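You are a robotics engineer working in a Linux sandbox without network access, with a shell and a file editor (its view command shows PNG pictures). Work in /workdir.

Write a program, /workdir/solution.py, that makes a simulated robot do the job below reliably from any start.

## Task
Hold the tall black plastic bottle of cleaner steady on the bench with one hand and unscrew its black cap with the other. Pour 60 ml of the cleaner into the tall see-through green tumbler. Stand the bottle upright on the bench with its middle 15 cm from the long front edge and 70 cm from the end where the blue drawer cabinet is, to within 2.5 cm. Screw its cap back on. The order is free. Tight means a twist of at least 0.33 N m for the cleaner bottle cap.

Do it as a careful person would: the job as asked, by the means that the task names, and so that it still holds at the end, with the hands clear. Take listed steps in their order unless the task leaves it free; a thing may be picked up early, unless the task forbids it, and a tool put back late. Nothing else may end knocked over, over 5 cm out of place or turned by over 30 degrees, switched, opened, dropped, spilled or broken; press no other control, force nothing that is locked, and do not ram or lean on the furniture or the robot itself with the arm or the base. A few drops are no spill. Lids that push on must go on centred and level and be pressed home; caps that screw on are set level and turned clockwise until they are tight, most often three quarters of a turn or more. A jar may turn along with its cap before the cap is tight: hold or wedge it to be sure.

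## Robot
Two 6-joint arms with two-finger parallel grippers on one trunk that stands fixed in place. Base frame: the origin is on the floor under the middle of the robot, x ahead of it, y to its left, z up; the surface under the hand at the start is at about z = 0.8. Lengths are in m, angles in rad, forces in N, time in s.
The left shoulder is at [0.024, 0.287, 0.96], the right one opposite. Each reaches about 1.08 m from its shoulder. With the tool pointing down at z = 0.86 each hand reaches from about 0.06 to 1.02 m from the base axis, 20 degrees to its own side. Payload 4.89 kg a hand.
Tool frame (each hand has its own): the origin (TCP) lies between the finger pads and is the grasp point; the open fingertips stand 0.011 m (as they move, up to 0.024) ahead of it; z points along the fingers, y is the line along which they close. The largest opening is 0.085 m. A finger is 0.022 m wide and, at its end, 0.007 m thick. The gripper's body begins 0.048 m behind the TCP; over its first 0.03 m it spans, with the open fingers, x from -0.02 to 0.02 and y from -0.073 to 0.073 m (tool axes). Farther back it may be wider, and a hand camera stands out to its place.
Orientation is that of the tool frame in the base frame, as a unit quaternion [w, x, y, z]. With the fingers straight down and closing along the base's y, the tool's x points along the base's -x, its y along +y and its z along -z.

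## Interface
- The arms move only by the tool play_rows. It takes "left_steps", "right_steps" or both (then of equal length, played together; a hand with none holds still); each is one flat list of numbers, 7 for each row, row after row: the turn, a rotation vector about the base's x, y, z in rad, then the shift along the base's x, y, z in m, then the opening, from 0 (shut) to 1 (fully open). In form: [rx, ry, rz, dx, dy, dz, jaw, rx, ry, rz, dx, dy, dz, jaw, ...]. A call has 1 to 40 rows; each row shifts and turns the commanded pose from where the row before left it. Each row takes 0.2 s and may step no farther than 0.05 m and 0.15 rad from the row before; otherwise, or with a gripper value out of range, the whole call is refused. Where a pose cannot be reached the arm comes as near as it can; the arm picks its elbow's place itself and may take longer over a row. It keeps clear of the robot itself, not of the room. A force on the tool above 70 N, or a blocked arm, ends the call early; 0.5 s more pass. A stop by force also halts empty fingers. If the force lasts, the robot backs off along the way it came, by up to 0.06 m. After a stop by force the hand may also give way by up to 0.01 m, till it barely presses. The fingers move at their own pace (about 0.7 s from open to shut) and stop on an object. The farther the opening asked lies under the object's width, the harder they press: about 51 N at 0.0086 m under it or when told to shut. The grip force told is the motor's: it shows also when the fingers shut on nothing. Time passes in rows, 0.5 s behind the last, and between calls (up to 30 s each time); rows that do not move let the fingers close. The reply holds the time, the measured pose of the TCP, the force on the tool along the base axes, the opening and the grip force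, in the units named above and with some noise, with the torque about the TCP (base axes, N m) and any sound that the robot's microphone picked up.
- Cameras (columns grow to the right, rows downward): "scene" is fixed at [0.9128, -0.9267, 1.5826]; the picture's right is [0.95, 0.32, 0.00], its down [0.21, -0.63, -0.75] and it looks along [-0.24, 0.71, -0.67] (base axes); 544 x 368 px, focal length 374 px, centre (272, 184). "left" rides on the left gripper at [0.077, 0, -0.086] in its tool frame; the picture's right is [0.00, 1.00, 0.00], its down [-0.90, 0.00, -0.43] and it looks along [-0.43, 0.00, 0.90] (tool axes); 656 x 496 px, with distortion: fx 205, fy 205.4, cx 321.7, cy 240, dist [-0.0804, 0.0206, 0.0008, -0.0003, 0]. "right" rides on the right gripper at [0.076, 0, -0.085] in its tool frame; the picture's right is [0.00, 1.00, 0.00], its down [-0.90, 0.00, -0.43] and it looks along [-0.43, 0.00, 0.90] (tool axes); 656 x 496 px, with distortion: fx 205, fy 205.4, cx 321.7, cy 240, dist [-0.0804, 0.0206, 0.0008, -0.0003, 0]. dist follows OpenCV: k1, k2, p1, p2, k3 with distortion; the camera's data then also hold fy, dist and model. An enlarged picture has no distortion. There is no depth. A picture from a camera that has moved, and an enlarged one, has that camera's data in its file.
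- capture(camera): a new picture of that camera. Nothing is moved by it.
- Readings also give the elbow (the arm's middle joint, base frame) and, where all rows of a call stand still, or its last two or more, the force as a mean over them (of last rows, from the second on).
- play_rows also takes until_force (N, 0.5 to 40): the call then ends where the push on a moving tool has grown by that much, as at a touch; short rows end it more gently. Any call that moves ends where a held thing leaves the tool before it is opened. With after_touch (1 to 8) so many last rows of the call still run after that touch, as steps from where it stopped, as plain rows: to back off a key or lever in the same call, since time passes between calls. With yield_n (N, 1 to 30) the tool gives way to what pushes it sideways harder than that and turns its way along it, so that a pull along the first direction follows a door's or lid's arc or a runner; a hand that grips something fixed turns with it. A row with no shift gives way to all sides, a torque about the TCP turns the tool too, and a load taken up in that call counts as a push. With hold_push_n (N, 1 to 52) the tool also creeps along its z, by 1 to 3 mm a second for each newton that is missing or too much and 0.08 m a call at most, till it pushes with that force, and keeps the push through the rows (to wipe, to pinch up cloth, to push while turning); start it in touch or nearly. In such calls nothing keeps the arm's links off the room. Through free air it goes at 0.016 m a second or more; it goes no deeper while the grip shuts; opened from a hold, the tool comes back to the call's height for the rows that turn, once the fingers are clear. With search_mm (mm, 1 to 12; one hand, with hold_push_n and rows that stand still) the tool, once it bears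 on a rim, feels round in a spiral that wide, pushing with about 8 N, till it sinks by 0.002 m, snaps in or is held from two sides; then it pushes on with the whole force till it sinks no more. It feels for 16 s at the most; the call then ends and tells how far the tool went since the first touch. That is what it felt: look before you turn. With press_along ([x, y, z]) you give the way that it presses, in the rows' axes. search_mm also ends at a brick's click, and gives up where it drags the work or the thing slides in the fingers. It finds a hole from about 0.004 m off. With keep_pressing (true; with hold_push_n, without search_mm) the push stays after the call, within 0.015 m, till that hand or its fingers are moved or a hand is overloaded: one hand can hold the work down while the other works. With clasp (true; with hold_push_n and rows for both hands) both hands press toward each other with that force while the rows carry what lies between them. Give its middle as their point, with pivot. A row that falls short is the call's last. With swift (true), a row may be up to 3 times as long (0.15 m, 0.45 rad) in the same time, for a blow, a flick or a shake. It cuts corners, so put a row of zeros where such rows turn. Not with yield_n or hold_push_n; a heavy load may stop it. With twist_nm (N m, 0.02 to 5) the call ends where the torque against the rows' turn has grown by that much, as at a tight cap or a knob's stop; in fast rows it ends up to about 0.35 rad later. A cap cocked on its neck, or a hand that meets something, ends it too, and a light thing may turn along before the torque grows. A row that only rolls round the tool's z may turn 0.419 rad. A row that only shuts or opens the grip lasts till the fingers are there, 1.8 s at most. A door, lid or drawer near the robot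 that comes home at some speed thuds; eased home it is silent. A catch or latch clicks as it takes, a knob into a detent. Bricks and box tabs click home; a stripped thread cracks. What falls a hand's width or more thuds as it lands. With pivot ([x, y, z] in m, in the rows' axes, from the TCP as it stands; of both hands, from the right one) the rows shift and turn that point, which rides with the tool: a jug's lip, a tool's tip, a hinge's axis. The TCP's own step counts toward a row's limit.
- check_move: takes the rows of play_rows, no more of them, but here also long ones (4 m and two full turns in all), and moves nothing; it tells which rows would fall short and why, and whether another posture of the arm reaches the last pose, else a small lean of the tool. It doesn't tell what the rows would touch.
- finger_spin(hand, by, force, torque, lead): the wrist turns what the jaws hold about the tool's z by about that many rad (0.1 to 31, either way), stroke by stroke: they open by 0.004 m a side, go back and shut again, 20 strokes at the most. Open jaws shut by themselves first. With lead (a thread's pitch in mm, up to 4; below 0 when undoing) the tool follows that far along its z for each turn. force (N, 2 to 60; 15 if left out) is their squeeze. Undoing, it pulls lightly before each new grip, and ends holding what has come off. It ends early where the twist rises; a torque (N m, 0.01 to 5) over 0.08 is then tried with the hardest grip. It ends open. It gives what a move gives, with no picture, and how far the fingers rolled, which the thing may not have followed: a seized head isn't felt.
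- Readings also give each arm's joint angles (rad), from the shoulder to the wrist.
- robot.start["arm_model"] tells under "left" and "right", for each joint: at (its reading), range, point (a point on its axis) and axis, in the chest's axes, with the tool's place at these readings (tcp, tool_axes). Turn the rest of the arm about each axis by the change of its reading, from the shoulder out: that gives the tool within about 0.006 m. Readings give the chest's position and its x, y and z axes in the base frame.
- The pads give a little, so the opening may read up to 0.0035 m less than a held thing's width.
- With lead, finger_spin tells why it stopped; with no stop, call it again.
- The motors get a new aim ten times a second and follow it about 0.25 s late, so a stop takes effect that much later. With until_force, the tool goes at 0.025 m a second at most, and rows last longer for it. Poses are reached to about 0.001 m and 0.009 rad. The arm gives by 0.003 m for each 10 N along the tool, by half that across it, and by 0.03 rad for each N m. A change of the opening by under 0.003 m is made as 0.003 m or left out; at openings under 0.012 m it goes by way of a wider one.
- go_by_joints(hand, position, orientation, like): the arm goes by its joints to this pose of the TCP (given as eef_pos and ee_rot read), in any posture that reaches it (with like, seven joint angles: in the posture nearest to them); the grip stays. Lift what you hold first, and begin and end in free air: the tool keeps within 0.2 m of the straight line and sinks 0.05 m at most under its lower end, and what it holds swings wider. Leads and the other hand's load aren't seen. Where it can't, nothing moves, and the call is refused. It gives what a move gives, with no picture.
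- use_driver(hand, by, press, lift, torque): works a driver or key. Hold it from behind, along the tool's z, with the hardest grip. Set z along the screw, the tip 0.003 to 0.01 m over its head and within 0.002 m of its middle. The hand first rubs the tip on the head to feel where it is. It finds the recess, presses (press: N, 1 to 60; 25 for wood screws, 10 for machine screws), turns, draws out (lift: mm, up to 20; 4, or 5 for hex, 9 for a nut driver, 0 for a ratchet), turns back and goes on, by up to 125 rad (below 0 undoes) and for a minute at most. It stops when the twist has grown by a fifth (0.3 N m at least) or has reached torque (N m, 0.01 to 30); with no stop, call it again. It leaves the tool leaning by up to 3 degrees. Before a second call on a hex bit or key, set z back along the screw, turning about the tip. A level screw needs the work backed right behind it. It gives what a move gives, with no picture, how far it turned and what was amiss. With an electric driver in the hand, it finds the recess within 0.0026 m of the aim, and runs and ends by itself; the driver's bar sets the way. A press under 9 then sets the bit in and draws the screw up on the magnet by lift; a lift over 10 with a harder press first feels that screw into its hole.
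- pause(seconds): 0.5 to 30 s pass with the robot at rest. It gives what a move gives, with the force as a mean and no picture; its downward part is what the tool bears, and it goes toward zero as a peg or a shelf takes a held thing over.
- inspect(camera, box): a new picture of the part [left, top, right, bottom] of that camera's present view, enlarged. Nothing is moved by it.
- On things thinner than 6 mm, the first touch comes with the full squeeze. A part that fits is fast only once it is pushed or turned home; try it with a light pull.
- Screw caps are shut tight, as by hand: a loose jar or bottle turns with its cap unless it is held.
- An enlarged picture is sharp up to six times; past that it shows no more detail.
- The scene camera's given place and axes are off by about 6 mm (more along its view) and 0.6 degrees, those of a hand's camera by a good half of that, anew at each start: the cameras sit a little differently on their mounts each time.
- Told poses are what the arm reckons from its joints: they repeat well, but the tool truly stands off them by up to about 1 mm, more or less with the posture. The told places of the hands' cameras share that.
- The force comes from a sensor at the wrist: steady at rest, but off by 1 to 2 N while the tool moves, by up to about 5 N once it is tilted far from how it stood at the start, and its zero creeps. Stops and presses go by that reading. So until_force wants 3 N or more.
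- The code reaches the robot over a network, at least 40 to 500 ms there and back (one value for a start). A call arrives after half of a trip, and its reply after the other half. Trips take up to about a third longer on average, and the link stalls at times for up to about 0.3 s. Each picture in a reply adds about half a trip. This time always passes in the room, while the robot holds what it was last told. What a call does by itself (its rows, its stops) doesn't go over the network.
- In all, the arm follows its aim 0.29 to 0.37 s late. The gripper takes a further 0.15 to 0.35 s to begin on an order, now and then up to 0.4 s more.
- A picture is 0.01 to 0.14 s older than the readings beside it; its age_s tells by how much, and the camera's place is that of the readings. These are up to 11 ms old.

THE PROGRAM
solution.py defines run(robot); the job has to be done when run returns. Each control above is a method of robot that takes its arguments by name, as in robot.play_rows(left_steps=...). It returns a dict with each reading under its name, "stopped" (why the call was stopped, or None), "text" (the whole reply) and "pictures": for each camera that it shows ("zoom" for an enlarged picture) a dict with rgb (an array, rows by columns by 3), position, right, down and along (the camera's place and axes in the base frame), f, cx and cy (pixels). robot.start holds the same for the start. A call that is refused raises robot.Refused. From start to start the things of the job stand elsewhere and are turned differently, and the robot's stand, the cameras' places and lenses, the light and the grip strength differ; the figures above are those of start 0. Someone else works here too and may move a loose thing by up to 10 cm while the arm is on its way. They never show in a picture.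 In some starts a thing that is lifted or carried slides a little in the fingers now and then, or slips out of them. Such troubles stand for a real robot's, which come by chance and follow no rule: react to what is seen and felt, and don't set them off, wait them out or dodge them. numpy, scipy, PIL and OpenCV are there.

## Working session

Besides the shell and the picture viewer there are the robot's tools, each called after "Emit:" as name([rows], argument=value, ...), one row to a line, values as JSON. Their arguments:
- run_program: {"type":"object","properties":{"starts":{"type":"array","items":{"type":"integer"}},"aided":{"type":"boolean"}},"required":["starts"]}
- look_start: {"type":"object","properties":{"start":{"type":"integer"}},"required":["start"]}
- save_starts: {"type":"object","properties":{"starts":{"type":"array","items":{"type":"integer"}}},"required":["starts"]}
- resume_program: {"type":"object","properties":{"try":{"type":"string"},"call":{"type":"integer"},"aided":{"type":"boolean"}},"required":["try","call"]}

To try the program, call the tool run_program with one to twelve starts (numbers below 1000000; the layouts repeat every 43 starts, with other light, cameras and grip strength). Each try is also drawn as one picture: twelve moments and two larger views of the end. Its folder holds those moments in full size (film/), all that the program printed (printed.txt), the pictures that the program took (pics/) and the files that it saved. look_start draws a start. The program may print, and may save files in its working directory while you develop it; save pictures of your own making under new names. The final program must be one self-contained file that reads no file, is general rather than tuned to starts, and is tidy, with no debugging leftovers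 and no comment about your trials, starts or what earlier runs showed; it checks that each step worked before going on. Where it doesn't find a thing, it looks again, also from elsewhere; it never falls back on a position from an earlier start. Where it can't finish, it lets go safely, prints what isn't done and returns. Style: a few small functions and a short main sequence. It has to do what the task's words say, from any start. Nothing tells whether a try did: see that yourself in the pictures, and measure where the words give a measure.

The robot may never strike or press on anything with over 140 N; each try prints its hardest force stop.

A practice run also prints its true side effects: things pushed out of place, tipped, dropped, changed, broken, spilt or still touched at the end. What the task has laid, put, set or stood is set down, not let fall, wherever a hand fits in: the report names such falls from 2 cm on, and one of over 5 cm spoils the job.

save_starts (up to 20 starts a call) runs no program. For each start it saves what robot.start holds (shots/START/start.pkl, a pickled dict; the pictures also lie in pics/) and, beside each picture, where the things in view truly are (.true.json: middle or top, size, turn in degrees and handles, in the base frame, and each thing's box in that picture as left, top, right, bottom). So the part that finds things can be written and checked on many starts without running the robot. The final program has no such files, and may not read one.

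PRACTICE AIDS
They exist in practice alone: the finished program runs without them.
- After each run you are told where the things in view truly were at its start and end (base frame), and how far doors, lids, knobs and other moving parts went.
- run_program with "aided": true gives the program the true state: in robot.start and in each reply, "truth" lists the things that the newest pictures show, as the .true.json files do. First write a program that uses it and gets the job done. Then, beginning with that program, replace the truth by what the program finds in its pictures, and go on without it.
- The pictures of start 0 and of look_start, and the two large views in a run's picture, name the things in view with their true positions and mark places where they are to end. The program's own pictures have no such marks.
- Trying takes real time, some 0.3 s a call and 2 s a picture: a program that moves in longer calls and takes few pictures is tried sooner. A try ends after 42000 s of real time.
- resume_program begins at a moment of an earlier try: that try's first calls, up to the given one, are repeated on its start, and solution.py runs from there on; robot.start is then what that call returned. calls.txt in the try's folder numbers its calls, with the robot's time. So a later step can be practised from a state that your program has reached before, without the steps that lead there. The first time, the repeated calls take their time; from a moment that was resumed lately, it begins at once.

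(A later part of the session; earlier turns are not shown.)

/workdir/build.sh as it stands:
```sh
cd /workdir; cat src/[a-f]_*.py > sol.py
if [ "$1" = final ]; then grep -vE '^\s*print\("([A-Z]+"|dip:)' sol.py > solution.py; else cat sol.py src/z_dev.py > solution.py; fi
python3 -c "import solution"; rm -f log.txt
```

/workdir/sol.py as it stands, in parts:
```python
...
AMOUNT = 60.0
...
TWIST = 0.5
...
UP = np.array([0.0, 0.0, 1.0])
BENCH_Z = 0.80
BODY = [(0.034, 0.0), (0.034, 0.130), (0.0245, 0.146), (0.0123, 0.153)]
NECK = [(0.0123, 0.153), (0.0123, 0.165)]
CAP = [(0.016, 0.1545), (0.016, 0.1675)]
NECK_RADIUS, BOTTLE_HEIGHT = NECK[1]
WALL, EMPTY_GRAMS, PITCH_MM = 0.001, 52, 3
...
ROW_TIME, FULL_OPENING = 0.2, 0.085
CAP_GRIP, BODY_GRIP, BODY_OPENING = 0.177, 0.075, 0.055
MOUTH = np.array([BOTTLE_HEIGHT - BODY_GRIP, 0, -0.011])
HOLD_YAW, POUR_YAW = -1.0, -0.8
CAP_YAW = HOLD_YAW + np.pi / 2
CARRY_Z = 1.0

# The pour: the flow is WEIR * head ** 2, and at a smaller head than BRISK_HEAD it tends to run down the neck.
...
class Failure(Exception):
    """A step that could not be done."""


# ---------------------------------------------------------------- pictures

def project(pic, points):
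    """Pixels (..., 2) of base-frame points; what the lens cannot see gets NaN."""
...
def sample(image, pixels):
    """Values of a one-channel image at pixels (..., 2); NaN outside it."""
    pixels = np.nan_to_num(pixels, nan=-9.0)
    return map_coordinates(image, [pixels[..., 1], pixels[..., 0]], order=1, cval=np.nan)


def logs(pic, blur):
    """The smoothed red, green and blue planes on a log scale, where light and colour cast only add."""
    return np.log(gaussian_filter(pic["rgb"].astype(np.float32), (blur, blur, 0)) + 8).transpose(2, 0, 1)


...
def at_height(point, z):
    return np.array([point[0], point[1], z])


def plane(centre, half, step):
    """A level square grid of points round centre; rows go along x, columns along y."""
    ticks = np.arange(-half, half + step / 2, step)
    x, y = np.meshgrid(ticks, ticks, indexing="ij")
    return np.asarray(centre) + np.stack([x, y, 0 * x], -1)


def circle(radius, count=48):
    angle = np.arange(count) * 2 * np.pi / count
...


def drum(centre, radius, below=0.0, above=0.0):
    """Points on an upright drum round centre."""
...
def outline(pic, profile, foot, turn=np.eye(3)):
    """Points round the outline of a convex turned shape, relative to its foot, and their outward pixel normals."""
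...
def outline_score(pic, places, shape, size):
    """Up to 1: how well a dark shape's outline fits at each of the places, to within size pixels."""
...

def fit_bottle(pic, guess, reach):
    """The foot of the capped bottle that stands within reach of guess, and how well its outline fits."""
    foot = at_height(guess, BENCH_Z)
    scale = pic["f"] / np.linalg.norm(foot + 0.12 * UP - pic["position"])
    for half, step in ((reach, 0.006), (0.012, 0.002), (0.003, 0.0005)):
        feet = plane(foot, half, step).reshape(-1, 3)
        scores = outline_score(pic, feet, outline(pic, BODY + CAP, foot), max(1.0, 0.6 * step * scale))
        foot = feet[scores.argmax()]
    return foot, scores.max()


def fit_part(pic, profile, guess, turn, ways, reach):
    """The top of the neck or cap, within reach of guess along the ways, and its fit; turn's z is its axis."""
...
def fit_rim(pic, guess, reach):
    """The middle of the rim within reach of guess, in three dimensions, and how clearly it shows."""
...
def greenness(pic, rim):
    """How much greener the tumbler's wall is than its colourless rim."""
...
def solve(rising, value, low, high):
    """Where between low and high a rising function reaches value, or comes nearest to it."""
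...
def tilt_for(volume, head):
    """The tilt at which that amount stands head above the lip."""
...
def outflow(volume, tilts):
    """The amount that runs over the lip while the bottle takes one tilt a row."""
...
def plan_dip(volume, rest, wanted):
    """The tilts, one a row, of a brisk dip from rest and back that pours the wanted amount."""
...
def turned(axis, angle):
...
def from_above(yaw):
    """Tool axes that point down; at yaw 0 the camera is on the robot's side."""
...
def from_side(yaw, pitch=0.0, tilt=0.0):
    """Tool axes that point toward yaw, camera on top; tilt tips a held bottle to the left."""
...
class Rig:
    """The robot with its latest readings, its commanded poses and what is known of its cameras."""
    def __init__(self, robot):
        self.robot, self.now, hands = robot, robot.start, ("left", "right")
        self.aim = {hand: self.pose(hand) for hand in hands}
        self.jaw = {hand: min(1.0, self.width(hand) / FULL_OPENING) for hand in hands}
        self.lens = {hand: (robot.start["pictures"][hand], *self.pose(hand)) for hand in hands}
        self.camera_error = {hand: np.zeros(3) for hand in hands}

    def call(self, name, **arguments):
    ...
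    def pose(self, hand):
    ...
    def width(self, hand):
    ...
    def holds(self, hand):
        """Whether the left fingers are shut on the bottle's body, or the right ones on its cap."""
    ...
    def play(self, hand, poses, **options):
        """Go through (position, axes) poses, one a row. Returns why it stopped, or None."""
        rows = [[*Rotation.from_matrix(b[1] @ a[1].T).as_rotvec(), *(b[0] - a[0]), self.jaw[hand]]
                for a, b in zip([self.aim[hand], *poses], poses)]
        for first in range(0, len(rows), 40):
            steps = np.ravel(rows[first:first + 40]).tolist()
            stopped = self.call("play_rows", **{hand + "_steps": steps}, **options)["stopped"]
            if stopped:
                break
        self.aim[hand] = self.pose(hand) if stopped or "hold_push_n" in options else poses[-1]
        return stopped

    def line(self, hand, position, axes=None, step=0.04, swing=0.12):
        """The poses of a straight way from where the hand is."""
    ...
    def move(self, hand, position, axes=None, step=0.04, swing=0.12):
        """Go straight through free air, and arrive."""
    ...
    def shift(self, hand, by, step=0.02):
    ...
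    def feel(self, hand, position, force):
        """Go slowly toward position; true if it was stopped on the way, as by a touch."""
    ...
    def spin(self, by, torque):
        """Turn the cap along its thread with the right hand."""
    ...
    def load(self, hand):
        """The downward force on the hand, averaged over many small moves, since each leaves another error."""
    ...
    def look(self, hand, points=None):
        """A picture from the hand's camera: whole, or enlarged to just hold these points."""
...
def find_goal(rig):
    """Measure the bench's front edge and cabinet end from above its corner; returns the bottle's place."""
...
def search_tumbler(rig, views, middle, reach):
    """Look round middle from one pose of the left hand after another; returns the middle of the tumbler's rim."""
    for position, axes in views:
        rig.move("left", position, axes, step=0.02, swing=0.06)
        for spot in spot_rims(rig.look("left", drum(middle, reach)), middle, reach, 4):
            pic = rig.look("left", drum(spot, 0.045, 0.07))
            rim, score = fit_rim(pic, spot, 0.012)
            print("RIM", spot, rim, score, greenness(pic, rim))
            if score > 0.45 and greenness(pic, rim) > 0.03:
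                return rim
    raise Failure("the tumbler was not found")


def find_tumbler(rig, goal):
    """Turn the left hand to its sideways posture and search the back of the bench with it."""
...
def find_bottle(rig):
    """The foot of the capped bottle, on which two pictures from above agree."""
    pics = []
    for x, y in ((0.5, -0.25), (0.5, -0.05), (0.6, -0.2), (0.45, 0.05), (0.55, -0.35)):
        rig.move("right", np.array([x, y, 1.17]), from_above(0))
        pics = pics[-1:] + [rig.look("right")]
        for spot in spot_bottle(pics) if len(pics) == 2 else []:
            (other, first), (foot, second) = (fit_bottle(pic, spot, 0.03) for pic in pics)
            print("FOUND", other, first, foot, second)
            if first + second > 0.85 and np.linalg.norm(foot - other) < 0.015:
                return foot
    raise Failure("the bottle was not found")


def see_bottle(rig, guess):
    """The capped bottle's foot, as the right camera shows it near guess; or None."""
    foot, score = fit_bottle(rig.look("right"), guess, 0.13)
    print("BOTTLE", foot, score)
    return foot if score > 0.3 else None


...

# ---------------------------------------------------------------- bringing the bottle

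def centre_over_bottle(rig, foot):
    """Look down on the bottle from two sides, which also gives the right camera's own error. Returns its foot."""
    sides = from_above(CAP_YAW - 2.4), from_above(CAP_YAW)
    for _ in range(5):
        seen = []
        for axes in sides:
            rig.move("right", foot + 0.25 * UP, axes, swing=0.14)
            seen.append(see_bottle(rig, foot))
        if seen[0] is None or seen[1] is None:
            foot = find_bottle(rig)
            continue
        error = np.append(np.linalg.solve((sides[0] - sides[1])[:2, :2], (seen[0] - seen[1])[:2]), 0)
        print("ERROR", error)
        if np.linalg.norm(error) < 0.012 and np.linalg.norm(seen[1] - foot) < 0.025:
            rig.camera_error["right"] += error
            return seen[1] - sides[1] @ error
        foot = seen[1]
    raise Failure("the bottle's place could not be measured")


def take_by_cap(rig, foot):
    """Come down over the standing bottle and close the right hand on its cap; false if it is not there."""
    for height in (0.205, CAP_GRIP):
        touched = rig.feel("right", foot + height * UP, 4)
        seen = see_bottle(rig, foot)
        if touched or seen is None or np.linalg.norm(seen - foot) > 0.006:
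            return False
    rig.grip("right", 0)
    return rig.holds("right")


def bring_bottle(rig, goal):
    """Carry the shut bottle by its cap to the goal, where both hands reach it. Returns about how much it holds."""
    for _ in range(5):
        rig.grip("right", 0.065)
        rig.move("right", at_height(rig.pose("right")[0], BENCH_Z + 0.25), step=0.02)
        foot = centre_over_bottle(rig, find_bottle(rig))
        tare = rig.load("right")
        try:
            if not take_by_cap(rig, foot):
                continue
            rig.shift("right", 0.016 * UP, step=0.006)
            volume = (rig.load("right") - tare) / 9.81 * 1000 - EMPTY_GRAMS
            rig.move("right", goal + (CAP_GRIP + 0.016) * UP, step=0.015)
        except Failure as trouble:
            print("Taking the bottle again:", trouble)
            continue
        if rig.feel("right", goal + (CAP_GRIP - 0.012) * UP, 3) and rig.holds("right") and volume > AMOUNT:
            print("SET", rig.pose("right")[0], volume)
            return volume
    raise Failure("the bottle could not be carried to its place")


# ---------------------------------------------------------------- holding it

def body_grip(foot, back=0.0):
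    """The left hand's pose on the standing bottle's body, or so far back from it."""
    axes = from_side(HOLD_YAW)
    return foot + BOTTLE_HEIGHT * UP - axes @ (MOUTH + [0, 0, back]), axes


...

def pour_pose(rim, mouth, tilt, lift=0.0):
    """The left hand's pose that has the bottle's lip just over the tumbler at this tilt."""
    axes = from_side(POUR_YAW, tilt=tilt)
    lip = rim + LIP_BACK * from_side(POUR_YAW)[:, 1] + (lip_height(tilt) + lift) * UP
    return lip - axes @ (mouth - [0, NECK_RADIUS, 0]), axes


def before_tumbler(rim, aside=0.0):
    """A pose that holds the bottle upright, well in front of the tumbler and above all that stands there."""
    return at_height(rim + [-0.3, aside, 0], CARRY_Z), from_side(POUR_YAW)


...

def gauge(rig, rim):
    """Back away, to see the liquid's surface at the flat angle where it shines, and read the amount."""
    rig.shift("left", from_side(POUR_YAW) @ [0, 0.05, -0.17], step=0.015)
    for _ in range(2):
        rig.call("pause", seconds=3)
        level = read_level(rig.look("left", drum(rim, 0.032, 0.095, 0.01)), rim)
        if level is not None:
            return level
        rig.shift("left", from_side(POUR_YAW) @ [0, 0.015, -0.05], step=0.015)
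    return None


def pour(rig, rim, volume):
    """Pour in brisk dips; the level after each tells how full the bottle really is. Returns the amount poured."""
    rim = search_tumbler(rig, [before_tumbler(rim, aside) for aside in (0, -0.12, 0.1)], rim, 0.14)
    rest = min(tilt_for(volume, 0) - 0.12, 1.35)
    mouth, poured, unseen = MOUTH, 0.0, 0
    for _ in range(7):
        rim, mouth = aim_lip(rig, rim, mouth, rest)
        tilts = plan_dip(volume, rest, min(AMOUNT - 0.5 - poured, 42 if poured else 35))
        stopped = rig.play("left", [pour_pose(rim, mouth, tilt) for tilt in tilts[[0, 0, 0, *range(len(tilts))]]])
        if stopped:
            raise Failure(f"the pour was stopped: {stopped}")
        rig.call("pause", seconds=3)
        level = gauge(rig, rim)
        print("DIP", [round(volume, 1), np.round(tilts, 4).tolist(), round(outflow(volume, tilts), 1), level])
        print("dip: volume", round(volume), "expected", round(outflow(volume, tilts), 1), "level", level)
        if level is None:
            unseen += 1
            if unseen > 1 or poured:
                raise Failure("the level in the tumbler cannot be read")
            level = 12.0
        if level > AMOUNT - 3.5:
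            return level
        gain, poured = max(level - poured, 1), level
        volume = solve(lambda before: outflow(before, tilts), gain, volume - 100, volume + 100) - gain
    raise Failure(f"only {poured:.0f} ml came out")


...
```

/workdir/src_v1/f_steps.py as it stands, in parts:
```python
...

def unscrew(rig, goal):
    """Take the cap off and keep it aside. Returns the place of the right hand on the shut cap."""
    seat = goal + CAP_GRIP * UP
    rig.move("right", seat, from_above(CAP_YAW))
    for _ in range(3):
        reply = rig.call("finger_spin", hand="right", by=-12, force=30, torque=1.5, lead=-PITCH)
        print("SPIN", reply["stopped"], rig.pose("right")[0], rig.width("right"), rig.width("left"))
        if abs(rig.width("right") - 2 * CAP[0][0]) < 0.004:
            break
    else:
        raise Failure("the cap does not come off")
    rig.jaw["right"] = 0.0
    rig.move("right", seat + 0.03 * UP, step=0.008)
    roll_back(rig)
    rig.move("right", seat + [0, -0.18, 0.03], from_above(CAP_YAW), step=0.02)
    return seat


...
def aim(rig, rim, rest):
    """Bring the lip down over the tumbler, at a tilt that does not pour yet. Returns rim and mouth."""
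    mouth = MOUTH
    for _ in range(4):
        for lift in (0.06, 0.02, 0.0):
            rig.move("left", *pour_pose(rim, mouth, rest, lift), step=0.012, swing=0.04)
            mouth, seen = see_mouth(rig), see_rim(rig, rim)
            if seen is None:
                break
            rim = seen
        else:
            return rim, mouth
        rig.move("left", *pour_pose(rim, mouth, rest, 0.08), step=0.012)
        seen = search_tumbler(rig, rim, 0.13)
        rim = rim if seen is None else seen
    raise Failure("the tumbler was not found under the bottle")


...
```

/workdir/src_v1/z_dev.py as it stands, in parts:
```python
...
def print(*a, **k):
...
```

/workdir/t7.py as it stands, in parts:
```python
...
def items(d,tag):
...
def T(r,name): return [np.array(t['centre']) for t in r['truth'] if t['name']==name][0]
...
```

Emit:
resume_program(try="021_start12", call=77, aided=true)

```text
start 12: the program ran to its end; ended at 118 s after 31 calls; force stops 0; side effects: none; picture: runs/024_start12/film.png
truly, at the start (base frame, m): cleaner bottle middle [0.494, 0.044, 0.882], turned -79.0 degrees; rinse tumbler middle [0.897, 0.168, 0.846], turned -90.0 degrees; front bench strip top [0.48, 0.0, 0.8], turned -90.0 degrees; cleaner bottle cap middle [0.494, 0.044, 0.962], turned -79.0 degrees; spout cap middle [0.868, -0.315, 0.931], turned -90.0 degrees
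truly, at the end (base frame, m): cleaner bottle middle [0.483, -0.103, 0.882], turned -81.0 degrees; rinse tumbler middle [0.897, 0.168, 0.846], turned -90.0 degrees; front bench strip top [0.48, 0.0, 0.8], turned -90.0 degrees; cleaner bottle cap middle [0.483, -0.103, 0.962], turned -81.0 degrees; big cleaning brush middle [0.739, -0.08, 0.804], turned -4.0 degrees; small cleaning brush middle [0.724, -0.067, 0.803], turned -51.0 degrees; spray trigger middle [0.775, 0.6, 0.897], slid to -0.0 (shut 0.0, open 0.003); airbrush handle middle [0.707, 0.074, 0.806], turned -6.0 degrees; whole airbrush middle [0.765, 0.6, 0.877], turned -90.0 degrees; small plastic cup middle [0.767, -0.002, 0.816], turned -90.0 degrees; wooden clay tool middle [0.774, -0.149, 0.805], turned -94.0 degrees; airbrush body middle [0.756, 0.053, 0.808], turned 101.0 degrees; steel pick middle [0.781, -0.167, 0.803], turned -85.0 degrees; sculpting spatula middle [0.789, -0.178, 0.802], turned -84.0 degrees; paper towel middle [0.775, 0.018, 0.803], its own corners [[0.65, 0.156, 0.8], [0.647, -0.098, 0.8], [0.899, -0.127, 0.8], [0.894, 0.14, 0.833]], 100% lying open; air hose middle [0.745, 0.597, 0.813]
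truly, parts that move: spray trigger slides from 0 (shut) to 3 (open) mm: -0 at the start, -0 to -0 on the way, -0 at the end
s open 0.038 0.9758 [ 0.7 -2.4 13.8] [ 0.8 -2.6 92.8] -79.0 0 [0.0, -0.5, -0.8] 0.2
s rolled0.15 0.038 0.9758 [ 0.9 -3.3 13.8] [ 1.  -3.5 93.8] -79.0 0 [-0.4, 0.0, 0.1] 0.0
s rolled0.3 0.038 0.9758 [ 0.5 -3.3 13.8] [ 0.5 -3.5 92.8] -80.0 0 [-0.2, -0.3, -0.3] 0.3
s rolled0 0.038 0.9759 [ 1.4 -3.1 13.9] [ 1.4 -3.2 93.9] -80.0 0 [-0.3, 0.0, 0.1] 0.1
s open 0.0547 0.9759 [ 1.4 -3.1 13.9] [ 1.4 -3.2 93.9] -80.0 0 [-0.2, 0.1, 0.6] 0.0
s gentle 0.0325 0.9759 [ 0.6  0.1 13.9] [ 1.2 -0.9 92.9] -80.0 1 [-0.2, -0.4, 0.2] 17.6
s open 0.0553 0.9759 [ 1.9  5.7 13.9] [ 2.1  5.6 93.9] -80.0 0 [-0.6, 0.0, -0.1] 0.1
s hard 0.0325 0.9763 [ 1.7  0.4 14.3] [ 2.2  1.7 93.3] -80.0 1 [-0.7, 0.4, 0.4] 60.0
s open 0.0547 0.9763 [ 2.3 -6.2 14.3] [ 2.5 -6.3 94.3] -81.0 0 [-0.3, 0.1, -0.4] 0.0
```

```bash
cd /workdir; cp -r src src_v2; grep -h '^PART neck' runs/02[01]*/log.txt | awk '{printf "%.2f\n",$NF}' | sort -n | head -12 | tr '\n' ' '; echo; grep -h '^NEAR' runs/02[01]*/log.txt | awk '{printf "%.2f\n",$NF}' | sort -n | head -12 | tr '\n' ' '; echo;  grep -h '^RIM' runs/02[01]*/log.txt | awk '{printf "%.2f/%.3f\n",$(NF-1),$NF}' | tr '\n' ' '; echo; grep -h '^LEVEL' runs/02[01]*/log.txt | awk '{printf "%.0f/%.2f\n",$2,$3}' | sort -n | tr '\n' ' '; echo; grep -h '^FOUND' runs/02[01]*/log.txt | cut -c1-100; grep -c '^BOTTLE' runs/021*/log.txt | tr '\n' ' '; sed -n '/^LOAD/,/^SET/p' runs/021_start18/log.txt | cut -c1-140
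```

```text
0.27 0.27 0.32 0.52 0.52 0.52 0.54 0.54 0.54 0.54 0.54 0.66 
0.44 0.45 0.46 0.47 0.48 0.49 0.50 0.50 0.52 0.52 0.52 0.54 
0.98/0.068 0.87/0.148 0.97/0.082 0.87/0.194 0.97/0.046 0.86/0.183 0.95/0.096 0.86/0.141 0.96/0.062 0.86/0.193 0.97/0.048 0.87/0.195 0.95/0.146 0.86/0.220 0.98/0.039 0.88/0.132 0.96/0.105 0.88/0.207 0.98/0.078 0.89/0.200 0.97/0.025 0.15/-0.036 0.10/-0.071 0.13/-0.026 0.97/0.037 0.87/0.190 0.96/0.069 0.87/0.181 0.96/0.085 0.90/0.147 0.96/0.065 0.86/0.122 0.97/0.050 0.90/0.120 
21/0.25 22/0.42 24/0.14 25/0.43 27/0.46 27/0.47 36/0.39 37/0.62 42/0.79 45/0.74 46/0.68 46/0.71 50/0.69 52/0.63 52/0.66 52/0.74 55/0.70 56/0.59 56/0.65 57/0.61 57/0.71 58/0.70 59/0.62 59/0.68 60/0.60 60/0.68 60/0.72 61/0.61 61/0.72 61/0.75 62/0.70 62/0.71 62/0.74 
FOUND [ 0.578 -0.019  0.8  ] 0.55805963 [ 0.5775 -0.015   0.8   ] 0.5915838
FOUND [ 0.597  -0.0315  0.8   ] 0.79988056 [ 0.5975 -0.0325  0.8   ] 0.7390338
FOUND [0.4925 0.0835 0.8   ] 0.7218259 [0.492  0.0845 0.8   ] 0.654503
FOUND [ 0.5935 -0.08    0.8   ] 0.7133904 [ 0.594 -0.08   0.8  ] 0.7601969
FOUND [ 0.496 -0.014  0.8  ] 0.6508936 [ 0.4955 -0.0115  0.8   ] 0.63101774
FOUND [0.49   0.0495 0.8   ] 0.7990078 [0.489 0.049 0.8  ] 0.6688765
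FOUND [ 0.532 -0.062  0.8  ] 0.74862105 [ 0.531 -0.062  0.8  ] 0.65194803
FOUND [0.543 0.082 0.8  ] 0.6749759 [0.543  0.0815 0.8   ] 0.66759354
FOUND [ 0.466  -0.0415  0.8   ] 0.58347696 [ 0.465  -0.0405  0.8   ] 0.6950038
FOUND [ 0.5505 -0.017   0.8   ] 0.7833043 [ 0.55  -0.015  0.8  ] 0.72713196
FOUND [0.5015 0.0325 0.8   ] 0.733348 [0.4995 0.033  0.8   ] 0.64823043
FOUND [0.54   0.0445 0.8   ] 0.59773093 [0.539  0.0475 0.8   ] 0.60252553
FOUND [0.5305 0.0215 0.8   ] 0.595989 [0.529 0.024 0.8  ] 0.61591494
FOUND [ 0.598  -0.1095  0.8   ] 0.7053345 [ 0.5995 -0.1135  0.8   ] 0.6024574
FOUND [ 0.5725 -0.102   0.8   ] 0.7509967 [ 0.571  -0.1025  0.8   ] 0.6135593
FOUND [0.505 0.066 0.8  ] 0.6540013 [0.5025 0.0655 0.8   ] 0.6687143
runs/021_start10/log.txt:5 runs/021_start11/log.txt:5 runs/021_start12/log.txt:5 runs/021_start13/log.txt:5 runs/021_start14/log.txt:5 runs/021_start15/log.txt:5 runs/021_start16/log.txt:5 runs/021_start17/log.txt:5 runs/021_start18/log.txt:9 runs/021_start19/log.txt:5 runs/021_start20/log.txt:5 runs/021_start21/log.txt:5 LOAD right 0.39166666666666666 0.34990077958695026
  [p47 t=69.1 right {' bottle': ([0.536, 0.049, 0.882], 0), 'tumbler': ([0.897, 0.168, 0.846], 0), 'tle cap': ([0.536, 0.049, 0.962], 0)}]
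BOTTLE [0.5371 0.0465 0.8   ] 0.43119794
  [p49 t=72.6 right {' bottle': ([0.536, 0.049, 0.882], 0), 'tumbler': ([0.897, 0.168, 0.846], 0), 'tle cap': ([0.536, 0.049, 0.962], 0)}]
BOTTLE [0.5366 0.045  0.8   ] 0.37922028
LOAD right 3.3333333333333335 0.49216076867444664
  [76 t=107.1 play_rows stopped: stopped in row 6 (right hand): the held thing left the tool; the commanded pose is now the measured one]
Taking the bottle again: the right hand did not get to [ 0.49 -0.1   0.99]: stopped in row 6 (right hand): the held thing left the tool; the
  [p80 t=113.1 right {' bottle': ([0.527, 0.026, 0.882], 0), 'tumbler': ([0.897, 0.168, 0.846], 0), 'tle cap': ([0.527, 0.026, 0.962], 0)}]
  [p82 t=115.7 right {' bottle': ([0.527, 0.026, 0.882], 0), 'tumbler': ([0.897, 0.168, 0.846], 0), 'tle cap': ([0.527, 0.026, 0.962], 0)}]
FOUND [0.5305 0.0215 0.8   ] 0.595989 [0.529 0.024 0.8  ] 0.61591494
  [p84 t=120.0 right {' bottle': ([0.527, 0.026, 0.882], 0), 'tumbler': ([0.897, 0.168, 0.846], 0), 'tle cap': ([0.527, 0.026, 0.962], 0)}]
BOTTLE [0.5275 0.026  0.8   ] 0.46159697
  [p86 t=125.1 right {' bottle': ([0.527, 0.026, 0.882], 0), 'tumbler': ([0.897, 0.168, 0.846], 0), 'tle cap': ([0.527, 0.026, 0.962], 0)}]
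BOTTLE [0.5275 0.0255 0.8   ] 0.46015933
ERROR [ 0.0002 -0.0002  0.    ]
LOAD right 0.2833333333333333 0.36930866343600566
  [p112 t=158.6 right {' bottle': ([0.527, 0.026, 0.882], 0), 'tumbler': ([0.897, 0.168, 0.846], 0), 'tle cap': ([0.527, 0.026, 0.962], 0)}]
BOTTLE [0.5266 0.0253 0.8   ] 0.41296032
  [p114 t=162.1 right {' bottle': ([0.527, 0.026, 0.882], 0), 'tumbler': ([0.897, 0.168, 0.846], 0), 'tle cap': ([0.527, 0.026, 0.962], 0)}]
BOTTLE [0.5286 0.0228 0.8   ] 0.3804764
LOAD right 3.4 0.4821825380496477
  [142 t=201.0 play_rows stopped: stopped in row 8 (right hand): the force on the tool changed by as much as was asked; the commanded pose n
SET [ 0.4919 -0.0994  0.9767] 265.7030241250425
```

```bash
cd /workdir; python3 - <<'E'
def sub(p,pairs):
    s=open(p).read()
    for a,b in pairs:
        assert s.count(a)==1,(p,a,s.count(a))
        s=s.replace(a,b)
    open(p,'w').write(s)
def between(p,a,b,new):
    s=open(p).read(); i=s.index(a); j=s.index(b,i) if b else len(s)
    open(p,'w').write(s[:i]+new+s[j:])
sub('src/a_head.py',[('''    """A step that could not be done."""
''','''    """A step that could not be done."""


class Slip(Failure):
    """What a hand holds has left it, or slid too far in it."""
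''')])
sub('src/b_vision.py',[('''def fit_bottle(pic, guess, reach):
    """The foot of the capped bottle that stands within reach of guess, and how well its outline fits."""''',
'''def fit_bottle(pic, top, guess, reach):
    """The foot of the bottle, with CAP or NECK on top, within reach of guess; and how well its outline fits."""'''),
('outline(pic, BODY + CAP, foot)','outline(pic, BODY + top, foot)')])
sub('src/e_rig.py',[('''        self.lens = {hand: (robot.start["pictures"][hand], *self.pose(hand)) for hand in hands}
''','''        self.lens = {hand: (robot.start["pictures"][hand], *self.pose(hand)) for hand in hands}
'''),
('''        self.aim[hand] = self.pose(hand) if stopped or "hold_push_n" in options else poses[-1]
''','''        self.aim[hand] = self.pose(hand) if stopped or "hold_push_n" in options else poses[-1]
        if stopped and "left the tool" in stopped:
            raise Slip(f"the {hand} hand lost its hold")
''')])
p='src/f_steps.py'
sub(p,[('greenness(pic, rim) > 0.03','greenness(pic, rim) > 0.01'),
('(fit_bottle(pic, spot, 0.03) for pic in pics)','(fit_bottle(pic, CAP, spot, 0.03) for pic in pics)'),
('seen.append(see_bottle(rig, foot))','seen.append(see_bottle(rig, CAP, foot))'),
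('        seen = see_bottle(rig, foot)\n','        seen = see_bottle(rig, CAP, foot)\n'),
])
between(p,'def see_bottle(','# ---------------------------------------------------------------- bringing','''def see_bottle(rig, top, guess):
    """The standing bottle's foot, as the right camera shows it near guess; or None."""
    foot, score = fit_bottle(rig.look("right"), top, guess, 0.13)
    print("BOTTLE", foot, score)
    return foot if score > 0.28 else None


def see_part(rig, profile, guess, turn, ways, least):
    """The top of the neck or cap, as the left camera shows it near guess; or None."""
    top, score = fit_part(rig.look("left", drum(guess, 0.035, 0.035, 0.035)), profile, guess, turn, ways, 0.018)
    print("PART", "cap" if profile is CAP else "neck", top, top - guess, score)
    return top if score > least else None


def see_mouth(rig):
    """The middle of the held bottle's mouth in the left tool's axes."""
    for _ in range(2):
        here, axes = rig.pose("left")
        mouth = see_part(rig, NECK, here + axes @ MOUTH, axes[:, [1, 2, 0]], np.eye(3), 0.45)
        if mouth is not None and rig.holds("left"):
            print("MOUTH", (mouth - here) @ axes)
            return (mouth - here) @ axes
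        rig.shift("left", 0.02 * UP)
    raise Slip("the bottle's neck is not where it should be in the left hand")


''')
between(p,'def take_by_cap(','def pour_pose(','''def take_by_cap(rig, foot):
    """Come down over the standing bottle and close the right hand on its cap; false if it is not there."""
    for height in (0.205, CAP_GRIP):
        touched = rig.feel("right", foot + height * UP, 4)
        seen = see_bottle(rig, CAP, foot)
        if touched or seen is None or np.linalg.norm(seen - foot) > 0.008:
            return False
    rig.grip("right", 0)
    return rig.holds("right")


def release_cap(rig):
    """Open the right hand and raise it. A small roll on the way frees a cap that clings to a pad."""
    rig.grip("right", 0.038)
    here, axes = rig.aim["right"]
    rig.move("right", here, axes @ turned(UP, 0.2), swing=0.05)
    rig.grip("right", 0.065)
    rig.move("right", at_height(here, BENCH_Z + LOOK_HEIGHT), axes, step=0.012)


def bring_bottle(rig, goal):
    """Carry the shut bottle by its cap to the goal, where both hands reach it. Returns about how much it holds."""
    rig.grip("right", 0.065)
    for _ in range(5):
        foot = centre_over_bottle(rig, find_bottle(rig))
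        tare, volume = rig.load("right"), 0
        try:
            if take_by_cap(rig, foot):
                rig.shift("right", 0.016 * UP, step=0.006)
                volume = (rig.load("right") - tare) / 9.81 * 1000 - EMPTY_GRAMS
                rig.move("right", goal + (CAP_GRIP + 0.016) * UP, step=0.015)
                rig.feel("right", goal + (CAP_GRIP - 0.012) * UP, 5)
        except Slip as slip:
            print(f"Taking the bottle again: {slip}.")
        brought = rig.holds("right") and volume > AMOUNT
        print("SET", rig.pose("right")[0], volume)
        release_cap(rig)
        if brought:
            return volume
    raise Failure("the bottle could not be carried to its place")


# ---------------------------------------------------------------- holding it

def body_grip(foot, back=0.0):
    """The left hand's pose on the standing bottle's body, or so far back from it."""
    axes = from_side(HOLD_YAW)
    return foot + BOTTLE_HEIGHT * UP - axes @ (MOUTH + [0, 0, back]), axes


def look_down(rig, top, guess):
    """The foot of the bottle that stands near guess, seen from straight above it."""
    for aside in ([0, 0, 0], [0, 0, 0], [0.08, 0, 0.05], [-0.08, 0, 0.05], [0, 0, 0], [0, 0, 0]):
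        rig.move("right", guess + LOOK_HEIGHT * UP + aside, from_above(CAP_YAW), step=0.02)
        foot = see_bottle(rig, top, guess + aside)
        if foot is not None and not any(aside) and np.linalg.norm(foot - guess) < 0.02:
            return foot
        guess = guess if foot is None else foot
    raise Failure("the bottle is not found standing")


def hold_bottle(rig, top, foot):
    """Close the left hand round the bottle that stands near foot, guided by the right camera. Returns its foot."""
    for _ in range(4):
        foot = look_down(rig, top, foot)
        rig.move("left", *body_grip(foot, 0.12), step=0.03)
        rig.move("left", *body_grip(foot, 0.07), step=0.02)
        seen = see_bottle(rig, top, foot)
        if seen is not None and np.linalg.norm(seen - foot) < 0.005:
            rig.move("left", *body_grip(foot), step=0.005)
            rig.grip("left", BODY_OPENING)
            if rig.holds("left"):
                return foot
            rig.grip("left", FULL_OPENING)
        rig.move("left", *body_grip(foot, 0.12), step=0.015)
    raise Failure("the left hand could not take the bottle")


def hold_afresh(rig):
    """Let the open bottle settle flat on the bench and take it again. Returns its foot."""
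    here, axes = rig.pose("left")
    rig.grip("left", FULL_OPENING)
    rig.shift("left", -0.12 * axes[:, 2], step=0.015)
    return hold_bottle(rig, NECK, at_height(here + axes @ MOUTH, BENCH_Z))


def lift_bottle(rig):
    rig.move("left", at_height(rig.aim["left"][0], CARRY_Z), step=0.008)


def stand_bottle(rig, goal):
    """Stand the open bottle at the goal, whatever way it has slid in the hand, and keep hold of it. Returns its foot."""
    grip, axes = body_grip(goal)
    for _ in range(4):
        try:
            if rig.holds("left"):
                lift_bottle(rig)
                rig.move("left", at_height(grip, CARRY_Z), axes, step=0.02, swing=0.05)
                rig.feel("left", grip - 0.02 * UP, 6)
        except Slip as slip:
            print(f"Taking the bottle again: {slip}.")
        foot = hold_afresh(rig)
        print("STAND", foot - goal)
        if np.linalg.norm(foot - goal) < 0.01:
            return foot
    raise Failure("the bottle could not be stood at its place")


# ---------------------------------------------------------------- the cap

def roll_back(rig):
    """Undo the right wrist's roll, the way round that its joint allows."""
    joints = rig.now["right_joint angles"]
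    here, axes = rig.aim["right"]
    rig.play("right", [(here, axes @ turned(UP, k / 16 * (joints[0] - CAP_YAW - joints[6]))) for k in range(1, 17)])


def spin_off(rig, seat):
    """Unscrew the cap and lift it clear of the neck."""
    for _ in range(3):
        rig.spin(-12, 1.5)
        if abs(rig.width("right") - 2 * CAP[0][0]) < 0.004:
            rig.jaw["right"] = 0.0
            rig.move("right", seat + 0.03 * UP, step=0.008)
            roll_back(rig)
            return
    raise Failure("the cap does not come off")


def cap_aside(rig, foot):
    rig.move("right", foot + [0, -0.18, CAP_GRIP + 0.03], from_above(CAP_YAW), step=0.02)


def unscrew(rig, foot):
    """Take the cap off the held bottle and keep it aside."""
    seat = foot + CAP_GRIP * UP
    rig.move("right", seat, from_above(CAP_YAW), step=0.008)
    spin_off(rig, seat)
    cap_aside(rig, foot)


def see_cap(rig, foot):
    """How far the cap has slid in the fingers, as the left camera shows it beside the neck, whose place is known."""
    lens, here, axes = rig.lens["left"]
    eye = (lens["position"] - here) @ axes
    rig.camera_error["left"] = np.zeros(3)
    sight = see_mouth(rig) - eye
    rig.camera_error["left"] = eye + sight * (MOUTH - eye)[2] / sight[2] - MOUTH
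    print("LEFTERROR", rig.camera_error["left"])
    for aside in ([0.04, 0.05, 0.05], [0.03, -0.05, 0.07]):
        rig.move("right", foot + CAP_GRIP * UP + from_side(HOLD_YAW) @ aside, from_above(CAP_YAW), step=0.02)
        here, axes = rig.pose("right")
        top = here + (CAP[1][1] - CAP_GRIP) * UP
        seen = see_part(rig, CAP, top, np.eye(3), axes.T[[0, 2]], 0.3)
        if seen is not None and rig.holds("right"):
            return seen - top
    raise Failure("the cap is not seen in the right hand")


def screw_on(rig, foot):
    """Set the cap on the neck by feel, let it settle level, and turn it until it is tight."""
    seat = foot + CAP_GRIP * UP
    for _ in range(4):
        slid = see_cap(rig, foot)
        rig.move("right", at_height(seat - slid, seat[2] + 0.04), step=0.02)
        rig.move("right", seat - slid + 0.015 * UP, step=0.008)
        rig.play("right", [rig.aim["right"]] * 6, hold_push_n=6, search_mm=7)
        cap = rig.pose("right")[0] + slid
        print("SEATED", cap - seat, slid)
        if cap[2] > seat[2] + 0.0075:
            rig.shift("right", 0.04 * UP, step=0.008)
            continue
        rig.grip("right", 0.048)
        rig.move("right", at_height(seat, seat[2] + 0.003), from_above(CAP_YAW), step=0.005)
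        reply = rig.spin(12, TWIST)
        if "torque asked" in (reply["stopped"] or "") and abs(reply["fingers rolled"]) > 3.5:
            rig.grip("right", 0.06)
            return
        spin_off(rig, seat)
    raise Failure("the cap could not be screwed on")


# ---------------------------------------------------------------- pouring

''')
between(p,'def before_tumbler(','def gauge(','''def face_tumbler(rig, rim):
    """Carry the bottle upright to well in front of the tumbler and look for it again. Returns its rim."""
    lift_bottle(rig)
    views = [(at_height(rim + [-0.3, aside, 0], CARRY_Z), from_side(POUR_YAW)) for aside in (0, -0.12, 0.1)]
    return search_tumbler(rig, views, rim, 0.14)


def aim_lip(rig, rim, rest):
    """Bring the lip down over the tumbler by sight, at a tilt that does not pour yet. Returns rim and mouth."""
    for _ in range(4):
        mouth = see_mouth(rig)
        for lift in (0.06, 0.02):
            rig.move("left", *pour_pose(rim, mouth, rest, lift), step=0.012, swing=0.04)
            mouth = see_mouth(rig)
            seen, score = fit_rim(rig.look("left", drum(rim, 0.045, 0.06, 0.01)), rim, 0.02)
            print("NEAR", seen, score)
            if score < 0.33:
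                break
            rim = seen
        else:
            rig.move("left", *pour_pose(rim, mouth, rest), step=0.006)
            return rim, mouth
        rim = face_tumbler(rig, rim)
    raise Failure("the lip could not be brought over the tumbler")


''')
between(p,'def pour(rig',None,'''def reach_tumbler(rig, goal, rim, rest):
    """Get the lip over the tumbler; a bottle that slips on the way is stood down and taken again."""
    for _ in range(4):
        try:
            upright = rig.aim["left"][1][2, 0] > 0.99
            return aim_lip(rig, face_tumbler(rig, rim) if upright else rim, rest)
        except Slip as slip:
            print(f"Taking the bottle again: {slip}.")
            cap_aside(rig, stand_bottle(rig, goal))
    raise Failure("the bottle keeps slipping")


def pour(rig, goal, rim, volume):
    """Pour in brisk dips; the level after each tells how full the bottle really is. Returns the amount poured."""
    rest = min(tilt_for(volume, 0) - 0.12, 1.35)
    poured, most = 0.0, 30
    for _ in range(7):
        rim, mouth = reach_tumbler(rig, goal, rim, rest)
        tilts = plan_dip(volume, rest, min(AMOUNT - 0.5 - poured, most))
        stopped = rig.play("left", [pour_pose(rim, mouth, tilt) for tilt in tilts[[0, 0, 0, *range(len(tilts))]]])
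        if stopped:
            raise Failure(f"the pour was stopped: {stopped}")
        rig.call("pause", seconds=3)
        level = gauge(rig, rim)
        print("DIP", [round(volume, 1), np.round(tilts, 4).tolist(), round(outflow(volume, tilts), 1), level])
        print("dip: volume", round(volume), "expected", round(outflow(volume, tilts), 1), "level", level)
        if level is None and poured:
            raise Failure("the level in the tumbler cannot be read")
        level, most = (14.0, 28) if level is None else (level, 42)
        if level > AMOUNT - 3.5:
            return level
        gain, poured = max(level - poured, 1), level
        volume = solve(lambda before: outflow(before, tilts), gain, volume - 100, volume + 100) - gain
    raise Failure(f"only {poured:.0f} ml came out")


# ---------------------------------------------------------------- the job

def let_go(rig):
    """Set down whatever a hand still holds in the air, open both hands and take them clear."""
    for hand, opening, lowest in (("right", 0.06, BENCH_Z + 0.02), ("left", FULL_OPENING, BENCH_Z + 0.055)):
        try:
            here, axes = rig.aim[hand]
            if rig.holds(hand) and here[2] > BENCH_Z + BODY_GRIP + 0.003:
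                if hand == "right":
                    cap_aside(rig, at_height(here, BENCH_Z))
                elif axes[2, 0] < 0.99:
                    rig.move(hand, at_height(here - [0.2, 0, 0], CARRY_Z), from_side(POUR_YAW), step=0.015, swing=0.05)
                rig.feel(hand, at_height(rig.aim[hand][0], lowest), 5)
            rig.grip(hand, opening)
            rig.shift(hand, -0.11 * rig.aim[hand][1][:, 2])
        except (Failure, rig.robot.Refused) as trouble:
            print(f"The {hand} hand could not get clear: {trouble}.")


def run(robot):
    rig = Rig(robot)
    undone = ["unscrewing the cap", "pouring 60 ml", "standing the bottle at its place", "screwing the cap on"]
    try:
        goal = find_goal(rig)
        print("GOAL", goal)
        rim = find_tumbler(rig, goal)
        volume = bring_bottle(rig, goal)
        rig.move("left", body_grip(goal, 0.13)[0] + [0.05, 0.05, 0.12], from_side(HOLD_YAW))
        unscrew(rig, hold_bottle(rig, CAP, goal))
        undone.remove("unscrewing the cap")
        try:
            print(f"Poured {pour(rig, goal, rim, volume):.0f} ml.")
            undone.remove("pouring 60 ml")
        except Failure as trouble:
            print(f"Trouble: {trouble}.")
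        foot = stand_bottle(rig, goal)
        undone.remove("standing the bottle at its place")
        screw_on(rig, foot)
        undone.remove("screwing the cap on")
    except (Failure, robot.Refused) as trouble:
        print(f"Trouble: {trouble}.")
    let_go(rig)
    print("Not done: " + ", ".join(undone) + "." if undone else "Done.")
''')
sub('src/a_head.py',[('CARRY_Z = 1.0\n','CARRY_Z, LOOK_HEIGHT = 1.0, 0.25\n')])
sub(p,[('rig.move("right", foot + 0.25 * UP, axes, swing=0.14)','rig.move("right", foot + LOOK_HEIGHT * UP, axes, swing=0.14)')])
E
sh build.sh; python3 -m pyflakes sol.py 2>/dev/null; wc -l sol.py
```

```text
909 sol.py
```

```bash
cd /workdir; python3 - <<'E'
exec(open('/dev/stdin').read()) if False else None
def sub(p,pairs):
    s=open(p).read()
    for a,b in pairs:
        assert s.count(a)==1,(p,a,s.count(a))
        s=s.replace(a,b)
    open(p,'w').write(s)
def between(p,a,b,new):
    s=open(p).read(); i=s.index(a); j=s.index(b,i) if b else len(s)
    open(p,'w').write(s[:i]+new+s[j:])
p='src/f_steps.py'
between(p,'def unscrew(','def screw_on(','''def unscrew(rig, foot):
    """Hold the bottle with the left hand, take the cap off with the right and keep it aside."""
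    rig.move("left", body_grip(foot, 0.13)[0] + [0.05, 0.05, 0.12], from_side(HOLD_YAW))
    foot = hold_bottle(rig, CAP, foot)
    rig.move("right", foot + CAP_GRIP * UP, from_above(CAP_YAW), step=0.008)
    spin_off(rig, foot + CAP_GRIP * UP)
    cap_aside(rig, foot)


def see_cap(rig, foot):
    """How far the cap has slid in the fingers. The neck, whose place is known, gives the left camera's own error."""
    mouth, ways = foot + BOTTLE_HEIGHT * UP, from_above(CAP_YAW).T[[0, 2]]
    for aside in ([0.04, 0.05, 0.05], [0.03, -0.05, 0.07]):
        rig.move("right", foot + CAP_GRIP * UP + from_side(HOLD_YAW) @ aside, from_above(CAP_YAW), step=0.02)
        neck = see_part(rig, NECK, mouth, np.eye(3), np.eye(3), 0.45)
        error = 0 if neck is None else ways @ (neck - mouth) @ ways
        top = rig.pose("right")[0] + (CAP[1][1] - CAP_GRIP) * UP + error
        seen = see_part(rig, CAP, top, np.eye(3), ways, 0.3)
        if seen is not None and rig.holds("right"):
            return seen - top
    raise Failure("the cap is not seen in the right hand")


''')
sub(p,[('''        rig.move("left", body_grip(goal, 0.13)[0] + [0.05, 0.05, 0.12], from_side(HOLD_YAW))
        unscrew(rig, hold_bottle(rig, CAP, goal))
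''','''        unscrew(rig, goal)
'''),('''        mouth = see_mouth(rig)
        for lift in''','''        mouth = MOUTH
        for lift in'''),
('''    here, axes = rig.pose("left")
    rig.grip("left", FULL_OPENING)
    rig.shift("left", -0.12''','''    here, axes = rig.pose("left")
    if not upright(rig):
        raise Failure("the bottle has fallen out of the hand")
    rig.grip("left", FULL_OPENING)
    rig.shift("left", -0.12'''),
('''def look_down(''','''def upright(rig):
    """Whether the left hand is turned so that a bottle in it is upright."""
    return rig.aim["left"][1][2, 0] > 0.99


def look_down('''),
('''            upright = rig.aim["left"][1][2, 0] > 0.99
            return aim_lip(rig, face_tumbler(rig, rim) if upright else rim, rest)''','''            return aim_lip(rig, face_tumbler(rig, rim) if upright(rig) else rim, rest)'''),
('''            here, axes = rig.aim[hand]
            if rig.holds(hand) and here''','''            here = rig.aim[hand][0]
            if rig.holds(hand) and here'''),
('elif axes[2, 0] < 0.99:','elif not upright(rig):')])
E
sh build.sh
cat > t16.py <<'E'
from t7 import *
for d in sorted(glob.glob(sys.argv[1])):
    out=[]
    for n,(p,r),l in items(d,'BOTTLE'):
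        f=at_height(T(r,'cleaner bottle'),0.8)
        scale=p['f']/np.linalg.norm(f+0.12*UP-p['position'])
        feet=plane(f,0.2,0.006).reshape(-1,3)
        sc=outline_score(p,feet,outline(p,BODY+CAP,f),max(1,0.6*0.006*scale))
        far=np.linalg.norm(feet-f,axis=1)>0.04
        g=feet[far][sc[far].argmax()]
        out.append(f"{sc[~far].max():.2f}/{sc[far].max():.2f}>{float(l.split()[-1]):.2f}/{fit_bottle(p,CAP,g,0.006)[1]:.2f}")
    print(d[5:],*out)
E
python3 t16.py 'runs/02[01]_*'
```

```text
020_start0 0.72/0.45>0.39/0.42 0.67/0.43>0.43/0.34 0.68/0.59>0.38/0.33 0.63/0.57>0.34/0.28 0.62/0.39>0.33/0.25
020_start4 0.61/0.51>0.48/0.42 0.82/0.40>0.63/0.24 0.84/0.50>0.64/0.31 0.85/0.54>0.61/0.28 0.87/0.45>0.64/0.25
020_start9 0.57/0.58>0.44/0.44 0.80/0.45>0.56/0.37 0.81/0.49>0.53/0.33 0.84/0.53>0.47/0.30 0.84/0.48>0.51/0.24
021_start10 0.75/0.49>0.51/0.41 0.83/0.46>0.55/0.31 0.83/0.53>0.53/0.32 0.84/0.53>0.46/0.29 0.83/0.46>0.51/0.25
021_start11 0.65/0.46>0.42/0.14 0.81/0.46>0.52/0.42 0.81/0.58>0.43/0.34 0.79/0.60>0.39/0.28 0.78/0.42>0.38/0.26
021_start12 0.66/0.57>0.52/0.40 0.81/0.53>0.62/0.45 0.83/0.49>0.62/0.30 0.87/0.51>0.61/0.28 0.78/0.40>0.43/0.16
021_start13 0.64/0.50>0.48/0.45 0.81/0.44>0.63/0.16 0.84/0.47>0.62/0.34 0.85/0.50>0.58/0.31 0.86/0.47>0.62/0.25
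021_start14 0.78/0.59>0.63/0.44 0.80/0.45>0.65/0.40 0.83/0.47>0.64/0.34 0.88/0.54>0.65/0.30 0.86/0.47>0.67/0.27
021_start15 0.72/0.48>0.55/0.44 0.63/0.53>0.51/0.44 0.65/0.51>0.50/0.34 0.65/0.54>0.50/0.29 0.64/0.44>0.54/0.26
021_start16 0.65/0.53>0.51/0.45 0.82/0.49>0.54/0.41 0.83/0.50>0.46/0.29 0.84/0.53>0.41/0.27 0.75/0.42>0.43/0.31
021_start17 0.67/0.47>0.52/0.44 0.82/0.45>0.62/0.41 0.85/0.49>0.64/0.35 0.84/0.56>0.64/0.29 0.78/0.51>0.45/0.24
021_start18 0.74/0.47>0.45/0.38 0.75/0.40>0.47/0.31 0.79/0.56>0.43/0.32 0.81/0.59>0.38/0.30 0.74/0.47>0.46/0.39 0.76/0.38>0.46/0.24 0.79/0.57>0.41/0.33 0.80/0.59>0.38/0.28 0.81/0.42>0.39/0.26
021_start19 0.75/0.52>0.59/0.48 0.82/0.42>0.66/0.40 0.87/0.43>0.63/0.41 0.90/0.52>0.59/0.30 0.83/0.47>0.44/0.28
021_start20 0.65/0.48>0.52/0.46 0.81/0.40>0.63/0.37 0.87/0.49>0.63/0.31 0.87/0.57>0.64/0.31 0.87/0.46>0.68/0.25
021_start21 0.73/0.54>0.58/0.43 0.80/0.43>0.63/0.41 0.83/0.48>0.64/0.34 0.86/0.52>0.62/0.29 0.87/0.48>0.66/0.27
```

```bash
cd /workdir; cat > t17.py <<'E'
from t7 import *
def blob(pic,feet,shape):
    gray=logs(pic,1.0).mean(0)
    core=sample(gray,project(pic,feet[:,None]+np.vstack([circle(0.02,12)+0.14*UP,circle(0.008,4)+0.12*UP])))
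    around=sample(gray,project(pic,feet[:,None]+shape[0])+4*shape[1])
    step=np.nan_to_num(around-np.percentile(core,75,axis=1)[:,None])
    return np.percentile(step,Q,axis=1)
for Q in (25,):
  for d in sorted(glob.glob(sys.argv[1])):
    out=[]
    for n,(p,r),l in list(items(d,'BOTTLE'))[:5]:
        f=at_height(T(r,'cleaner bottle'),0.8)
        feet=plane(f,0.2,0.006).reshape(-1,3)
        sc=blob(p,feet,outline(p,BODY+CAP,f))
        far=np.linalg.norm(feet-f,axis=1)>0.04
        out.append(f"{sc[~far].max():.2f}/{sc[far].max():.2f} {np.linalg.norm(feet[sc.argmax()]-f)*1000:.0f}")
    print(d[5:],' | '.join(out))
E
python3 t17.py 'runs/02[01]_*'
```

```text
020_start0 0.96/1.03 142 | 1.03/0.59 14 | 1.21/0.23 14 | 1.30/0.44 16 | 1.17/0.50 8
020_start4 0.78/1.02 149 | 0.83/0.69 16 | 0.91/0.23 3 | 1.03/0.36 8 | 0.86/0.37 8
020_start9 0.86/1.23 171 | 0.86/0.57 11 | 0.90/0.20 11 | 1.08/0.40 11 | 1.00/0.49 11
021_start10 0.89/1.07 151 | 0.70/0.82 142 | 0.96/0.14 14 | 1.07/0.29 14 | 0.87/0.41 14
021_start11 0.78/1.38 169 | 0.82/1.18 172 | 0.84/0.22 3 | 0.94/0.47 16 | 1.06/0.35 8
021_start12 0.89/0.99 176 | 0.77/0.65 14 | 0.88/0.09 14 | 1.03/0.34 14 | 0.62/0.31 24
021_start13 0.69/1.00 122 | 1.00/0.55 11 | 0.93/0.21 11 | 1.12/0.32 11 | 1.03/0.46 11
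021_start14 0.80/0.98 252 | 0.85/0.62 8 | 0.93/0.10 8 | 1.14/0.25 8 | 0.94/0.32 8
021_start15 0.76/0.93 166 | 0.74/0.71 14 | 0.87/0.14 14 | 0.82/0.30 16 | 0.80/0.46 3
021_start16 0.86/0.83 16 | 0.87/0.54 14 | 1.01/0.21 14 | 1.23/0.31 14 | 0.88/0.34 9
021_start17 0.75/1.32 177 | 0.70/0.61 16 | 0.84/0.11 8 | 0.79/0.24 8 | 0.81/0.48 11
021_start18 0.97/1.16 190 | 0.86/0.74 11 | 0.91/0.23 11 | 1.03/0.44 11 | 0.88/0.94 176
021_start19 0.72/1.02 139 | 0.78/0.65 11 | 0.64/0.17 4 | 0.68/0.18 4 | 0.71/0.55 20
021_start20 0.88/0.78 10 | 0.79/0.74 8 | 0.93/0.29 8 | 1.08/0.18 8 | 0.74/0.36 8
021_start21 0.92/1.06 178 | 0.90/0.83 11 | 0.72/0.15 3 | 0.83/0.26 11 | 0.73/0.49 3
```

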